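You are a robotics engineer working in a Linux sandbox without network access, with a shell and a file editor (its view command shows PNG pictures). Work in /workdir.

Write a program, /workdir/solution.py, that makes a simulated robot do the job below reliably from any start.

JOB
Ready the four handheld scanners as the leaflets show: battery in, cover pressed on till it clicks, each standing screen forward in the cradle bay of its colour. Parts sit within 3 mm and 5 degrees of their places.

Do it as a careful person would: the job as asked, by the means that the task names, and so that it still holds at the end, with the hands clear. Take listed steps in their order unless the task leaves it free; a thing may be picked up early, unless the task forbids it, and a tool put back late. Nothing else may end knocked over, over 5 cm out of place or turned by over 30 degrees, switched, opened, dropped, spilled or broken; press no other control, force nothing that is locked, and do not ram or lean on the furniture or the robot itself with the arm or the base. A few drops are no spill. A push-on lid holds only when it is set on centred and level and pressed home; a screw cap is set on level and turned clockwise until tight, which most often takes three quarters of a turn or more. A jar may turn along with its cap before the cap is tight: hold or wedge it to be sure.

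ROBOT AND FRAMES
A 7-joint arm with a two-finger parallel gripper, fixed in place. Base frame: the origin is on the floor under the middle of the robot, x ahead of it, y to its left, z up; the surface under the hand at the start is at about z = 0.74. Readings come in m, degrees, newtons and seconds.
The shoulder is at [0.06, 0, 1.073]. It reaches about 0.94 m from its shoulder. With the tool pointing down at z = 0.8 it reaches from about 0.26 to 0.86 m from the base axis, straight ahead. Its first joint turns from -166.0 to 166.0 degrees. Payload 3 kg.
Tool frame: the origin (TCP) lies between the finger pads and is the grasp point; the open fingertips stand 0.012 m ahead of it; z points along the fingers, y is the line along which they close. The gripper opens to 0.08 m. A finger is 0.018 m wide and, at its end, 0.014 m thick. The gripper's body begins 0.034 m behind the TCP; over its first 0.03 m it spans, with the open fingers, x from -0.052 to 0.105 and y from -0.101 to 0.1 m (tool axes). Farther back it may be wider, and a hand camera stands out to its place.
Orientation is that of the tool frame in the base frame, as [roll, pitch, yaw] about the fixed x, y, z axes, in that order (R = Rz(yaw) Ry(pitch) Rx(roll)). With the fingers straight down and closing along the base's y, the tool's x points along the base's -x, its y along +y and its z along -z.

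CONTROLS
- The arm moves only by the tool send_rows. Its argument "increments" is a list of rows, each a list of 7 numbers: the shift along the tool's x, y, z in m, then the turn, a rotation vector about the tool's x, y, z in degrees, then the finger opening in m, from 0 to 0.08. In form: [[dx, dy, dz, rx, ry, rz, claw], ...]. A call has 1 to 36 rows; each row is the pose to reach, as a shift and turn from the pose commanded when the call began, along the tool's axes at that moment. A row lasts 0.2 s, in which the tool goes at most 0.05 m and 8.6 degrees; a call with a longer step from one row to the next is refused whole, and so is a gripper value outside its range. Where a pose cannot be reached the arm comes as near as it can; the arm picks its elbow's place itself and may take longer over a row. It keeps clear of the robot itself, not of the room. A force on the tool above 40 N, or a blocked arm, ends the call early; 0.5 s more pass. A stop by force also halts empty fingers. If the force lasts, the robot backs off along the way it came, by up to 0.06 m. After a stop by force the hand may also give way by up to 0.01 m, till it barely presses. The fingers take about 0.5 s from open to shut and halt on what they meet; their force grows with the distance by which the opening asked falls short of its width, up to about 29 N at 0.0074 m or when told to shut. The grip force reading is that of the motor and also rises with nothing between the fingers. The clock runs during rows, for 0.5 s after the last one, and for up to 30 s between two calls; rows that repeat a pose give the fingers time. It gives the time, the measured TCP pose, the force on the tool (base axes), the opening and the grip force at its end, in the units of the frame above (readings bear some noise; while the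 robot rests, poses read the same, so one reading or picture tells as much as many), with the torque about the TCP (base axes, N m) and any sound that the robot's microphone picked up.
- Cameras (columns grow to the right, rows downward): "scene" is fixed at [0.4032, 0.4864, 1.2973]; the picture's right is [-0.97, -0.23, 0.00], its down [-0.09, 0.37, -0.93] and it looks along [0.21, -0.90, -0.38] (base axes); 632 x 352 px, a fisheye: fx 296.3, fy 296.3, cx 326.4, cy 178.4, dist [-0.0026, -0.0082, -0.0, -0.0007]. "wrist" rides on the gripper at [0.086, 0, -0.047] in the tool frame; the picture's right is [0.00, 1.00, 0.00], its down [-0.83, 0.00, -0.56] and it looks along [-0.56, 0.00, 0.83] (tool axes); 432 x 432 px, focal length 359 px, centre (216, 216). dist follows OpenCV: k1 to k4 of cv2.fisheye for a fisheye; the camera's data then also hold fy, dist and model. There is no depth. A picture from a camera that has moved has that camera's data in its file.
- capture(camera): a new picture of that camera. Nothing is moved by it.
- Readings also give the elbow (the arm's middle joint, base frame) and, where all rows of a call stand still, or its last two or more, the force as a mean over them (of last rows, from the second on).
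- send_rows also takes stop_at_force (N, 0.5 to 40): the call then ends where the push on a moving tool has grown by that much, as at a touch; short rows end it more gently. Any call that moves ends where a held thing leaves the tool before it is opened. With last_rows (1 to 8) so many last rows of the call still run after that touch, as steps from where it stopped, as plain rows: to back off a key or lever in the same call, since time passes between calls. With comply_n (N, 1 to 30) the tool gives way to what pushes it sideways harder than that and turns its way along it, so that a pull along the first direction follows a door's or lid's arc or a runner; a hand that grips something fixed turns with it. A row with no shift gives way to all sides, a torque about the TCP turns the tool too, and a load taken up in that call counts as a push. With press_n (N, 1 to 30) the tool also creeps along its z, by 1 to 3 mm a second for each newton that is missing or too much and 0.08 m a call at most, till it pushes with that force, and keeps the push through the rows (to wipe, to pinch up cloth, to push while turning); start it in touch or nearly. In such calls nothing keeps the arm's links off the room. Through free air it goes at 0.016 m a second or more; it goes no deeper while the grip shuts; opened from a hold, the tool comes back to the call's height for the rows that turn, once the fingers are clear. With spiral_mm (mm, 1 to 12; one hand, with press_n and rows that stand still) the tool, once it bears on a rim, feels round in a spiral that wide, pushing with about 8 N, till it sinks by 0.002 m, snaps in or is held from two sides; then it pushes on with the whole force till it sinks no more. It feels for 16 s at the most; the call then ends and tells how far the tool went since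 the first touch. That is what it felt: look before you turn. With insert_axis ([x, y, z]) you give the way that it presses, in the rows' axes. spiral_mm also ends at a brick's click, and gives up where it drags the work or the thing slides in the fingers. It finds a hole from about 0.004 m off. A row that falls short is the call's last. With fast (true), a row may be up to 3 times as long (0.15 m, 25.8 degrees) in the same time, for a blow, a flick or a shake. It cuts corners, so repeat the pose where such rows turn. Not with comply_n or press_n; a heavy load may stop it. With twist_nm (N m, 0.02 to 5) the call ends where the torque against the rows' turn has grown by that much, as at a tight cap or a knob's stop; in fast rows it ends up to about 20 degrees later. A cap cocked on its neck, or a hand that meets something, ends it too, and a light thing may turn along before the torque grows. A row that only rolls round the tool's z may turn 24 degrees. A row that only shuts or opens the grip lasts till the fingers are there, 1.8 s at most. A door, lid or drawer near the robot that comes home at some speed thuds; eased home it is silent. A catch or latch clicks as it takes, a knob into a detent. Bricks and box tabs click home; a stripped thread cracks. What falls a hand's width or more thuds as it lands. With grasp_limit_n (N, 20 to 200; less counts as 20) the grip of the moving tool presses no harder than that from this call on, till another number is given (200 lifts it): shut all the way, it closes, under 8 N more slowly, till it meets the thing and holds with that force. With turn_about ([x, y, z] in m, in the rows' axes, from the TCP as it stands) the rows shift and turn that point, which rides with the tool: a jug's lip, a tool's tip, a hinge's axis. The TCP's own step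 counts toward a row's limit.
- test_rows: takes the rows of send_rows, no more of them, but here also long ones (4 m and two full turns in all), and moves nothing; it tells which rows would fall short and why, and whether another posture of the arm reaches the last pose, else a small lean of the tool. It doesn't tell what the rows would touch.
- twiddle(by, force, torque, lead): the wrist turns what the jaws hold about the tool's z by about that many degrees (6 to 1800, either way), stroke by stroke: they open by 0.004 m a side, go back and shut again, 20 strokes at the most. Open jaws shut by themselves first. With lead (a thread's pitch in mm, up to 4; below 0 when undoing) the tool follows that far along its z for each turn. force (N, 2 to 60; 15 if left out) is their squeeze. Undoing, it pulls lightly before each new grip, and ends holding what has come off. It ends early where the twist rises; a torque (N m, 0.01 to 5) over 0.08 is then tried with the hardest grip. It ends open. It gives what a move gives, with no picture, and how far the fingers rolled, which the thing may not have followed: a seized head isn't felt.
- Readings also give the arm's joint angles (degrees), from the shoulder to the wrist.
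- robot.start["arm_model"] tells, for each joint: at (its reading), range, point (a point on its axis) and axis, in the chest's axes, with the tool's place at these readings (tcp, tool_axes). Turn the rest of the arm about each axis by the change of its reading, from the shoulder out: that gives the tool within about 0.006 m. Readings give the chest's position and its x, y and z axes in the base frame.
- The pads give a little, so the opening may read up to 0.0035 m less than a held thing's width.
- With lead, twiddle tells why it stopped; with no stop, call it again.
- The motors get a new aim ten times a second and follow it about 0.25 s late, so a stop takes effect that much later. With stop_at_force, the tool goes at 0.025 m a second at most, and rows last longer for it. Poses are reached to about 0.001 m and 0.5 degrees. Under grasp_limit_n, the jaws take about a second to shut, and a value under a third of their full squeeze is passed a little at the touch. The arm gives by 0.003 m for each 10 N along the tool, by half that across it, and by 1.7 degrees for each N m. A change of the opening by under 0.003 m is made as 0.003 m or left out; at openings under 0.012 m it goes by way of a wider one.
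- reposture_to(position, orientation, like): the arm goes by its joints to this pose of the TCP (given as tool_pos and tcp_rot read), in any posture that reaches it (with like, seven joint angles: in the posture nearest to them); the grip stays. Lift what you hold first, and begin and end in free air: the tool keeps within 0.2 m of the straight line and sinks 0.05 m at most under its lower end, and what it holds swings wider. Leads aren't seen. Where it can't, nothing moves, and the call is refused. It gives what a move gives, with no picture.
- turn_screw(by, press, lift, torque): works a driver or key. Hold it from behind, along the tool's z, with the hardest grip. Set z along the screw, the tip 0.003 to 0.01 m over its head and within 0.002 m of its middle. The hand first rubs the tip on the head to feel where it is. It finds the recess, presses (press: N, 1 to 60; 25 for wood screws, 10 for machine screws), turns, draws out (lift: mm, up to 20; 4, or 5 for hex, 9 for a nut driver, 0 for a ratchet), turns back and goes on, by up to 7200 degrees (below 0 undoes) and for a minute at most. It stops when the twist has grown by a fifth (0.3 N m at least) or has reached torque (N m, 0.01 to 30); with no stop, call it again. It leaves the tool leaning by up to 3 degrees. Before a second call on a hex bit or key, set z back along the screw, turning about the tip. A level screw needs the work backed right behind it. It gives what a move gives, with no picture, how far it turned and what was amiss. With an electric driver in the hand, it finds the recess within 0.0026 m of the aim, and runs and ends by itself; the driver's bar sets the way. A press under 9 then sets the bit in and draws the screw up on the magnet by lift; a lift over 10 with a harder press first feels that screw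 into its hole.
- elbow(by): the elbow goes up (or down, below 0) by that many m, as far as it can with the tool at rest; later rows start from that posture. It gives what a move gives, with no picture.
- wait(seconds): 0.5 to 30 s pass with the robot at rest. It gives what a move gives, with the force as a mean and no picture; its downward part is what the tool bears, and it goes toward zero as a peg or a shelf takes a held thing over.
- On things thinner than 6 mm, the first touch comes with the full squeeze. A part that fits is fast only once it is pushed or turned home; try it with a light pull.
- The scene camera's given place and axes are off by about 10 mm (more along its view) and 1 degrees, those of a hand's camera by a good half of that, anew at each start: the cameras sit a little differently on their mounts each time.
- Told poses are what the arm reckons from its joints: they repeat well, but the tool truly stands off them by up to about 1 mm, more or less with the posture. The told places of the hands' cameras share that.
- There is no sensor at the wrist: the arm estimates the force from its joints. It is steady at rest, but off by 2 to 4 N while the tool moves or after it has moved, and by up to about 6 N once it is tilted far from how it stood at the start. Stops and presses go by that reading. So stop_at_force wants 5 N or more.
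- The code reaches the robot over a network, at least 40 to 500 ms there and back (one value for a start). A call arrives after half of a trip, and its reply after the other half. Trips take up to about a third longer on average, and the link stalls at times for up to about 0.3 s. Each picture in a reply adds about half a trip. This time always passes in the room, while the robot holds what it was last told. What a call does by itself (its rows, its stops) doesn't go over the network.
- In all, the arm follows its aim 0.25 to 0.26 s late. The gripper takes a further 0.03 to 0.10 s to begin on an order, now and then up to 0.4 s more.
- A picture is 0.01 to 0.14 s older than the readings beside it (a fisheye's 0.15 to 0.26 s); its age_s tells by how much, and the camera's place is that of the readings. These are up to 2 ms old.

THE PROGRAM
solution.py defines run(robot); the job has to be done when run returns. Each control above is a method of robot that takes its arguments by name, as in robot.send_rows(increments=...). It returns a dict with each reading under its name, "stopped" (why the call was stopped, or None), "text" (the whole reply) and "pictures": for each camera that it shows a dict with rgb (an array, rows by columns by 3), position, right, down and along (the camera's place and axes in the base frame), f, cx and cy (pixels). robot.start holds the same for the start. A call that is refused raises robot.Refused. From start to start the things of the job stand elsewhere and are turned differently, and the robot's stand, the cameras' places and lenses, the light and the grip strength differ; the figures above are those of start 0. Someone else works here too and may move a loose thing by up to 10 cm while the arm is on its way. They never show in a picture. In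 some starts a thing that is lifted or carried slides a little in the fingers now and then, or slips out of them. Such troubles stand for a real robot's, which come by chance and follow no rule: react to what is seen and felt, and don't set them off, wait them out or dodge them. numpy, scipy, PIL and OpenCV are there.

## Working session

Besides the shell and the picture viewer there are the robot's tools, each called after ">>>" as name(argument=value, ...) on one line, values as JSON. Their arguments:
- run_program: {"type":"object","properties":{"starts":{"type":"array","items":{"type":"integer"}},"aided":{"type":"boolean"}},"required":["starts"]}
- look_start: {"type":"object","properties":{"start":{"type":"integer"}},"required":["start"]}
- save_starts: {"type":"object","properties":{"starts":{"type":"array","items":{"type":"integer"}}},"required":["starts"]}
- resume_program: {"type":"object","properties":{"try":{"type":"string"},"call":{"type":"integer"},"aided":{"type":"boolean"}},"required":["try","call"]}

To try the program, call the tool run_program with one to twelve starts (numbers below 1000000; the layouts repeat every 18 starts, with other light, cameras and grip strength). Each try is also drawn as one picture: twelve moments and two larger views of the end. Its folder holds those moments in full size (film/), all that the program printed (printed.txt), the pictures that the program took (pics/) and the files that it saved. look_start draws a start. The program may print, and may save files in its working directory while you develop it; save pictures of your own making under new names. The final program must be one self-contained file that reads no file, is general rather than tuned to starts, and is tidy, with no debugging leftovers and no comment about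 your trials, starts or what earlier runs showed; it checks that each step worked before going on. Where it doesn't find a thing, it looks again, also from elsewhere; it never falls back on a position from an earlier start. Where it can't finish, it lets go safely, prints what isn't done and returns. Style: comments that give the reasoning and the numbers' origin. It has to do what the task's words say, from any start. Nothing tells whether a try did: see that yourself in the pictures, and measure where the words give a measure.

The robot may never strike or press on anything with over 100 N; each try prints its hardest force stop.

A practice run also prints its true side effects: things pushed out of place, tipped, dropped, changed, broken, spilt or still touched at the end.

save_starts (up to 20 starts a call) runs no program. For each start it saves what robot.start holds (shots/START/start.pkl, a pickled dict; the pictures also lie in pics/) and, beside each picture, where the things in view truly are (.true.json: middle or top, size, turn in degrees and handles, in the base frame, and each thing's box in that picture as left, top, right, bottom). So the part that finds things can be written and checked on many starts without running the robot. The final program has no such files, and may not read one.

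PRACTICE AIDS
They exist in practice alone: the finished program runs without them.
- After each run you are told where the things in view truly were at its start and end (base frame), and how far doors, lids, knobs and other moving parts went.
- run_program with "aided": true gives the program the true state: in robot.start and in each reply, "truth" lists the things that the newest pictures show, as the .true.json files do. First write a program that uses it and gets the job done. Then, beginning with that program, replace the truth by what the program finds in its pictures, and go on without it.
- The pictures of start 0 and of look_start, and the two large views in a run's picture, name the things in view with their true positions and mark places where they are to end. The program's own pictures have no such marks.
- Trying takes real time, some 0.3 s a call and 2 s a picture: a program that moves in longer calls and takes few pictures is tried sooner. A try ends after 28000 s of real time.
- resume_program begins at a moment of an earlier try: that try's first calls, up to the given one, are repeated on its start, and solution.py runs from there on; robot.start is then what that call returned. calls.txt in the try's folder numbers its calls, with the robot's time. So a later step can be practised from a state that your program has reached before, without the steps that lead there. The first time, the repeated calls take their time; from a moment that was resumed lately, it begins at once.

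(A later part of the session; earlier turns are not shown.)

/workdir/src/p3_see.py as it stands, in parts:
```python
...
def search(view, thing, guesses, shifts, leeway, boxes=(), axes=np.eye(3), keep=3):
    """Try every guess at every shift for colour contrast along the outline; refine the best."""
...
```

>>> run_program(starts=[2,3,4,5,6,7], aided=true)

```text
start 2: the program ran to its end; ended at 601 s after 343 calls; force stops 0; side effects: none; picture: runs/015_start2/film.png
truly, at the start (base frame, m): yellow handheld scanner middle [0.327, 0.386, 0.752], turned -168.0 degrees; blue battery middle [0.126, 0.795, 0.748], turned 146.0 degrees; red handheld scanner middle [0.237, 0.565, 0.752], turned 146.0 degrees; blue battery middle [0.059, 0.701, 0.748], turned -145.0 degrees; green handheld scanner middle [0.455, 0.229, 0.752], turned 93.0 degrees; blue battery middle [0.193, 0.686, 0.748], turned -146.0 degrees; white handheld scanner middle [0.36, 0.658, 0.752], turned 54.0 degrees; blue battery middle [0.214, 0.765, 0.748], turned 69.0 degrees; black battery cover middle [0.657, 0.374, 0.746], turned 133.0 degrees; black battery cover middle [0.745, 0.207, 0.746], turned 129.0 degrees; black battery cover middle [0.567, 0.471, 0.746], turned 26.0 degrees; black battery cover middle [0.732, 0.33, 0.746], turned 74.0 degrees
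truly, at the end (base frame, m): yellow handheld scanner middle [0.459, 0.715, 0.831], turned 135.0 degrees; red handheld scanner middle [0.521, 0.653, 0.831], turned 135.0 degrees; green handheld scanner middle [0.584, 0.591, 0.831], turned 135.0 degrees; white handheld scanner middle [0.334, 0.469, 0.752], turned 58.0 degrees; black battery cover middle [0.33, 0.471, 0.77], turned 59.0 degrees
Setback: the fingers did not get the battery.
Setback: the white scanner cannot be made out in the fingers.
Setback: there is no way to take the white scanner.
Setback: the white scanner is no longer where it was.
Setback: the white scanner cannot be made out in the fingers.
Setback: there is no way to take the white scanner.
Stopped: the arm does not get to its aim.
Not done: the white scanner (not in its bay).

start 3: the program ran to its end; ended at 684 s after 357 calls; force stops 0; side effects: none; picture: runs/015_start3/film.png
truly, at the start (base frame, m): yellow handheld scanner middle [0.468, -0.126, 0.752], turned -167.0 degrees; blue battery middle [0.728, 0.393, 0.748], turned -173.0 degrees; red handheld scanner middle [0.449, 0.383, 0.752], turned 112.0 degrees; blue battery middle [0.715, 0.524, 0.748], turned 150.0 degrees; green handheld scanner middle [0.636, 0.008, 0.752], turned 90.0 degrees; blue battery middle [0.513, 0.521, 0.748], turned 179.0 degrees; white handheld scanner middle [0.608, 0.127, 0.752], turned -2.0 degrees; blue battery middle [0.566, 0.336, 0.748], turned 1.0 degrees; black battery cover middle [0.679, -0.091, 0.746], turned 153.0 degrees; black battery cover middle [0.686, -0.288, 0.746], turned 13.0 degrees; black battery cover middle [0.503, 0.046, 0.746], turned 136.0 degrees; black battery cover middle [0.775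, -0.167, 0.746], turned -91.0 degrees
truly, at the end (base frame, m): yellow handheld scanner middle [0.78, 0.281, 0.831], turned 90.0 degrees; red handheld scanner middle [0.78, 0.193, 0.831], turned 90.0 degrees; green handheld scanner middle [0.78, 0.105, 0.831], turned 90.0 degrees; white handheld scanner middle [0.781, 0.017, 0.831], turned 90.0 degrees; black battery cover middle [0.799, 0.105, 0.835], turned 90.0 degrees; black battery cover middle [0.799, 0.017, 0.835], turned 90.0 degrees
Setback: the battery is no longer where it was.
Setback: the white scanner is no longer where it was.
Setback: the white scanner is no longer where it was.

start 4: the program ran to its end; ended at 459 s after 282 calls; force stops 0; side effects: none; picture: runs/015_start4/film.png
truly, at the start (base frame, m): yellow handheld scanner middle [0.543, 0.414, 0.752], turned 112.0 degrees; blue battery middle [0.346, 0.575, 0.748], turned -80.0 degrees; red handheld scanner middle [0.38, 0.738, 0.752], turned -25.0 degrees; blue battery middle [0.288, 0.424, 0.748], turned 160.0 degrees; green handheld scanner middle [0.713, 0.323, 0.752], turned 124.0 degrees; blue battery middle [0.252, 0.654, 0.748], turned 156.0 degrees; white handheld scanner middle [0.433, 0.524, 0.752], turned 151.0 degrees; blue battery middle [0.167, 0.725, 0.748], turned 19.0 degrees; black battery cover middle [0.421, 0.234, 0.746], turned 88.0 degrees; black battery cover middle [0.646, 0.21, 0.746], turned 45.0 degrees; black battery cover middle [0.372, 0.326, 0.746], turned 45.0 degrees; black battery cover middle [0.816, 0.16, 0.746], turned 56.0 degrees
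truly, at the end (base frame, m): yellow handheld scanner middle [0.493, 0.679, 0.831], turned 135.0 degrees; red handheld scanner middle [0.556, 0.617, 0.831], turned 135.0 degrees; green handheld scanner middle [0.618, 0.555, 0.831], turned 135.0 degrees; white handheld scanner middle [0.68, 0.493, 0.831], turned 135.0 degrees
Setback: the battery has slid in the fingers.
Setback: the battery is no longer where it was.

start 5: the program ran to its end; ended at 789 s after 451 calls; force stops 0; side effects: none; picture: runs/015_start5/film.png
truly, at the start (base frame, m): yellow handheld scanner middle [0.416, 0.431, 0.752], turned 143.0 degrees; blue battery middle [0.251, 0.611, 0.748], turned 151.0 degrees; red handheld scanner middle [0.332, 0.577, 0.752], turned -52.0 degrees; blue battery middle [0.088, 0.685, 0.748], turned -177.0 degrees; green handheld scanner middle [0.62, 0.398, 0.752], turned -64.0 degrees; blue battery middle [0.216, 0.818, 0.748], turned 85.0 degrees; white handheld scanner middle [0.407, 0.54, 0.752], turned 135.0 degrees; blue battery middle [0.311, 0.706, 0.748], turned -34.0 degrees; black battery cover middle [0.713, 0.319, 0.746], turned 54.0 degrees; black battery cover middle [0.799, 0.245, 0.746], turned 133.0 degrees; black battery cover middle [0.805, 0.395, 0.746], turned -130.0 degrees; black battery cover middle [0.618, 0.129, 0.746], turned -15.0 degrees
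truly, at the end (base frame, m): yellow handheld scanner middle [0.31, 0.298, 0.765], turned 140.0 degrees; red handheld scanner middle [0.52, 0.654, 0.831], turned 135.0 degrees; green handheld scanner middle [0.582, 0.592, 0.831], turned 135.0 degrees; white handheld scanner middle [0.645, 0.529, 0.831], turned 135.0 degrees; black battery cover middle [0.313, 0.302, 0.746], turned -40.0 degrees
Setback: the battery slipped out of the fingers.
Setback: the yellow scanner cannot be made out in the fingers.
Setback: the arm does not get to its aim.
Setback: the yellow scanner is no longer where it was.
Not done: the yellow scanner (not in its bay).

start 6: the program ran to its end; ended at 509 s after 302 calls; force stops 1, the hardest at 40 N; side effects: none; picture: runs/015_start6/film.png
truly, at the start (base frame, m): yellow handheld scanner middle [0.624, 0.066, 0.752], turned 91.0 degrees; blue battery middle [0.498, 0.069, 0.748], turned 159.0 degrees; red handheld scanner middle [0.464, 0.287, 0.752], turned 95.0 degrees; blue battery middle [0.475, 0.199, 0.748], turned 71.0 degrees; green handheld scanner middle [0.611, -0.026, 0.752], turned 76.0 degrees; blue battery middle [0.572, 0.376, 0.748], turned -42.0 degrees; white handheld scanner middle [0.633, 0.167, 0.752], turned 91.0 degrees; blue battery middle [0.532, 0.473, 0.748], turned -174.0 degrees; black battery cover middle [0.512, -0.188, 0.746], turned -56.0 degrees; black battery cover middle [0.606, -0.15, 0.746], turned 3.0 degrees; black battery cover middle [0.693, -0.349, 0.746], turned 166.0 degrees; black battery cover middle [0.693, -0.153, 0.746], turned 155.0 degrees
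truly, at the end (base frame, m): yellow handheld scanner middle [0.78, 0.232, 0.831], turned 90.0 degrees; red handheld scanner middle [0.78, 0.144, 0.831], turned 90.0 degrees; green handheld scanner middle [0.78, 0.056, 0.831], turned 90.0 degrees; white handheld scanner middle [0.78, -0.032, 0.831], turned 90.0 degrees; black battery cover middle [0.798, 0.232, 0.835], turned -90.0 degrees
Setback: the cover has slid in the fingers.

start 7: the program ran to its end; ended at 650 s after 396 calls; force stops 0; side effects: none; picture: runs/015_start7/film.png
truly, at the start (base frame, m): yellow handheld scanner middle [0.441, 0.359, 0.752], turned -44.0 degrees; blue battery middle [0.269, 0.739, 0.748], turned -52.0 degrees; red handheld scanner middle [0.321, 0.598, 0.752], turned -155.0 degrees; blue battery middle [0.164, 0.683, 0.748], turned -150.0 degrees; green handheld scanner middle [0.567, 0.38, 0.752], turned 135.0 degrees; blue battery middle [0.271, 0.501, 0.748], turned 39.0 degrees; white handheld scanner middle [0.386, 0.435, 0.752], turned 141.0 degrees; blue battery middle [0.24, 0.815, 0.748], turned 62.0 degrees; black battery cover middle [0.574, 0.251, 0.746], turned -14.0 degrees; black battery cover middle [0.495, 0.16, 0.746], turned 133.0 degrees; black battery cover middle [0.747, 0.381, 0.746], turned -14.0 degrees; black battery cover middle [0.834, 0.289, 0.746], turned 59.0 degrees
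truly, at the end (base frame, m): yellow handheld scanner middle [0.494, 0.679, 0.831], turned 135.0 degrees; red handheld scanner middle [0.556, 0.617, 0.831], turned 135.0 degrees; green handheld scanner middle [0.618, 0.556, 0.831], turned 135.0 degrees; white handheld scanner middle [0.68, 0.494, 0.831], turned 135.0 degrees
Setback: the battery has slid in the fingers.
Setback: the yellow scanner is no longer where it was.
Setback: the battery slipped out of the fingers.
Setback: the battery slipped out of the fingers.
Setback: the yellow scanner slipped out of the fingers.
```

```bash
cd /workdir; cat > why.py <<'EOF'
import sys,re
B=int(sys.argv[1])
def short(l):
    l=re.sub(r' cpu \d+','',l.rstrip()); l=re.sub(r"'mean force: \[[^]]*\]',? ?",'',l); l=l.replace('[]','').replace('out of reach, approached as far as the arm can','OOR')
    l=re.sub(r'the force on the tool changed by as much as was asked.*?got','touch',l); l=re.sub(r"-> measure_hold \((\w+), (\([^)]*\)), .*",r'hand \1 \2',l)
    l=re.sub(r' t [\d.]+','',l); l=re.sub(r'(\d)\.0\b',r'\1',l).replace(', ',',').replace("'",'').replace('stop_at_force','saf')
    return l.strip()[:190]
for run in sys.argv[2:]:
    L=[l for l in open(run+'/log.txt') if not re.match(r'MEASURE_HOLD|FETCH|SEEK|RECOVER|   c\d+ elbo',l)]; print('=====',run); last=-1
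    for i,l in enumerate(L):
        if re.search(r'SETBACK|\?\? |above 40|thud|blocked|over 40|40 N',l):
            lo=max(last+1,i-(B if 'SETBACK' in l or '??' not in l else 1))
            if lo>last+1: print('..')
            for x in L[lo:i+1]: print(short(x))
            last=i
EOF
python3 why.py 5 runs/015_start2 runs/015_start3 runs/015_start4
```

```text
===== runs/015_start2
..
c52 send 17 {saf: 7} [58.4,700,763.1] F [1.5,0.2,1.8] o 0.0522 0.1 q [74,54,19,87,-23,43,-22]
-> lower [-0.5,-0.2,-0.4] [-0.05,-0.1]
-> reach_for ([0.7,90.093,0.763,34.662,0],(0.052),(0.038))
c53 send 2  [58.4,700,763.2] F [1.5,0.2,1.8] o 0 34.3 q [74,54,19,87,-23,43,-22]
c54 send 2  [58.3,700,763.2] F [1.6,0.3,1.9] o 0.0518 0.1 q [74,54,19,87,-23,43,-22]
!! SETBACK the fingers did not get the battery
..
LOOK v036 c123
?? HELD cover truly off by [-1.8,-0,3] tilt 0 vs 0
..
LOOK v056 c226
?? HELD yellow scanner truly off by [52.3,-0.5,5.9] tilt 68 vs 34
..
LOOK v060 c246
?? HELD red scanner truly off by [42.6,-0.4,5.4] tilt 71 vs 46
..
LOOK v064 c267
?? HELD green scanner truly off by [35.1,0.5,7.8] tilt 69 vs 52
..
LOOK v068 c287
?? HELD white scanner truly off by [37,-0.1,6.4] tilt 71 vs 52
..
LOOK v069 c292
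?? HELD white scanner truly off by [147.8,0.5,5.5] tilt 76 vs 90
fit measure_hold white scanner q 0.16 seen 0.24 d ([0.2,0.3,1.2],[-1.8,-1.1,-1]) (T,black bat,[-6.5,2.7,139.2],60,76)
hand False ([-67.9,-0,3.7],[-179.7,-6.8,-0.2])
!! SETBACK the white scanner cannot be made out in the fingers
..
LOOK v070 c295
?? HELD white scanner truly off by [148.1,0.6,6.7] tilt 77 vs 90
..
c298 send 2  [368.2,443.6,897] F [-1.6,0.3,-2] o 0.0556 42.2 q [-38,-88,107,115,5,61,104]
c299 send 12 {saf: 7} [368.1,443.4,895.7] F [-2.9,0.5,-0.5] o 0.0556 41.9 q [-38,-88,107,115,5,61,104] ["stopped in row 3: touch"]
-> lower [0.2,-0.3,51.1] [0.03,-0.22]
c300 send 2  [368,443.7,895.8] F [-2.4,1,-0.3] o 0.0675 0 q [-38,-88,107,115,5,61,105]
c301 send 4  [303.1,489.9,905.3] F [-0.8,-0.7,-1.2] o 0.0675 0.1 q [-38,-81,110,107,-2,72,110]
!! SETBACK there is no way to take the white scanner
..
SHIFT white scanner
REACH_FOR white scanner
c303 send 15  [378.1,436.5,949.4] F [-0.3,-1.6,-0.4] o 0.0801 0 q [-58,-22,111,127,28,48,71]
LOOK v071 c304
fit contradicted white scanner q 0.17 seen 1.00 d ([0.6,1.1,-0.6],[1.5,-0,-0]) (T,black bat,[41.8,-31.7,46.1],54,0)
!! SETBACK the white scanner is no longer where it was
..
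LOOK v074 c324
?? HELD white scanner truly off by [33.9,-0.1,9.3] tilt 68 vs 52
..
LOOK v075 c329
?? HELD white scanner truly off by [150.6,0.6,7.4] tilt 75 vs 85
fit measure_hold white scanner q 0.01 seen 0.26 d ([-0.2,-0,-0.1],[-0,0.1,-0]) (T,black bat,[-1.5,1.4,141.2],53,75)
hand False ([-71.5,0,9.2],[-179.8,-4,0.4])
!! SETBACK the white scanner cannot be made out in the fingers
..
LOOK v076 c332
?? HELD white scanner truly off by [150,0.4,7.9] tilt 71 vs 90
..
c335 send 2  [334.4,465.3,895.4] F [-0.8,0.3,-3.9] o 0.0553 41.9 q [-37,-82,111,114,-7,63,113]
c336 send 11 {saf: 7} [334.1,465.8,894] F [1,1.8,-0.6] o 0.0553 42.3 q [-37,-82,111,114,-7,63,113] ["stopped in row 2: touch"]
-> lower [-0,0.4,47.4] [0.05,0.17]
c337 send 2  [334,465.8,893.8] F [0.1,0.5,-2.5] o 0.0675 0.1 q [-37,-82,111,114,-7,63,113]
c338 send 4  [266.3,507.5,899.2] F [-1.1,-1.5,-0.5] o 0.0675 0 q [-37,-75,115,105,-13,75,117]
!! SETBACK there is no way to take the white scanner
===== runs/015_start3
..
LOOK v030 c89
?? HELD battery truly off by [-1.2,-0.5,-15.1] tilt 28 vs 0
..
c93 send 4  [462.8,230,851.3] F [2.2,0.3,0.7] o 0.0505 0 q [120,50,-73,150,150,37,-106]
REACH_FOR battery
c94 send 12  [527.7,269.8,842.2] F [-2.3,1,1.9] o 0.08 0 q [95,46,-65,125,59,50,-38]
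LOOK v031 c95
fit contradicted battery q 0.30 seen 1.00 d ([0.2,-4.7,-0.6],[0,-0,4.3]) (T,blue batt,[-6.7,-6.1,0.8],124,0)
!! SETBACK the battery is no longer where it was
..
c173 send 3  [608.9,133.3,795.5] F [-1.1,-0.3,-0.2] o 0.0457 24.6 q [-2,31,15,123,-16,28,-63]
c174 send 8 {saf: 7} [608.4,134,780.1] F [-0.2,0,2.3] o 0.0457 24.8 q [-2,33,14,122,-17,26,-62] ["stopped in row 8: touch"]
-> lower [0.2,1.1,2.9] [-0.24,0.2]
LOOK v050 c175
fit measure_scanner white scanner q 0.33 seen 0.14 d ([0,-0.1,0.1],[0,0,0]) (T,white han,[-0.1,-1.5,1.2],-2,0)
!! SETBACK the white scanner is no longer where it was
..
c211 send 3  [609,134.3,794.8] F [-1.4,1.2,0.6] o 0.0457 25.1 q [19,30,-5,123,6,27,-78]
c212 send 7 {saf: 7} [609.1,134.9,780.1] F [-1.2,0.2,0.2] o 0.0457 25 q [19,32,-5,123,6,25,-78] ["stopped in row 7: touch"]
-> lower [0.5,0.3,3.2] [-0.17,0.2]
LOOK v067 c213
fit measure_scanner white scanner q 0.33 seen 0.13 d ([0,-0.1,-0],[0,0,-0]) (T,white han,[0.4,-1.1,1],-2,0)
!! SETBACK the white scanner is no longer where it was
..
LOOK v089 c282
?? HELD yellow scanner truly off by [28.2,-0.2,5.8] tilt 71 vs 56
..
LOOK v093 c302
?? HELD red scanner truly off by [28.9,-0,4] tilt 72 vs 56
..
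LOOK v097 c323
?? HELD green scanner truly off by [27.7,0.5,3.6] tilt 72 vs 56
..
LOOK v101 c348
?? HELD white scanner truly off by [29.6,0.6,4.9] tilt 72 vs 56
===== runs/015_start4
..
LINE_UP green scanner battery
c83 send 21  [709.6,318.7,817.4] F [-0.7,1.2,-1.2] o 0.0372 29.2 q [23,49,4,82,-4,49,-5]
LOOK v026 c84
fit measure_hold battery q 0.53 seen 0.48 d ([-0.4,0.1,-0.2],[-0,0,0.8]) (T,blue batt,[-0.8,-0.5,0.2],124,0)
hand True ([6.3,-0,26.7],[179.5,-39,179.9])
!! SETBACK the battery has slid in the fingers
..
LOOK v027 c87
?? HELD battery truly off by [-7.4,0.1,-12.7] tilt 39 vs 0
..
LOOK v028 c89
?? HELD battery truly off by [-8.5,1,-17.5] tilt 51 vs 1
..
FIT white scanner battery
REACH_FOR battery
c113 send 11  [592.2,94,841.1] F [-1.3,1.1,-0.4] o 0.08 0 q [30,22,-19,129,14,30,-10]
LOOK v033 c114
fit contradicted battery q 0.02 seen 1.00 d ([-0,0.6,-0.1],[0,-0,1.2]) (T,blue batt,[-19.2,4.3,0.7],134,0)
!! SETBACK the battery is no longer where it was
..
LOOK v055 c207
?? HELD yellow scanner truly off by [41.2,0.2,2.1] tilt 70 vs 42
..
LOOK v059 c228
?? HELD red scanner truly off by [31.4,0.1,1] tilt 70 vs 50
..
LOOK v063 c255
?? HELD green scanner truly off by [27.6,-0.3,2.1] tilt 67 vs 52
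..
LOOK v067 c274
?? HELD white scanner truly off by [29.1,-0.3,2.8] tilt 69 vs 50
```

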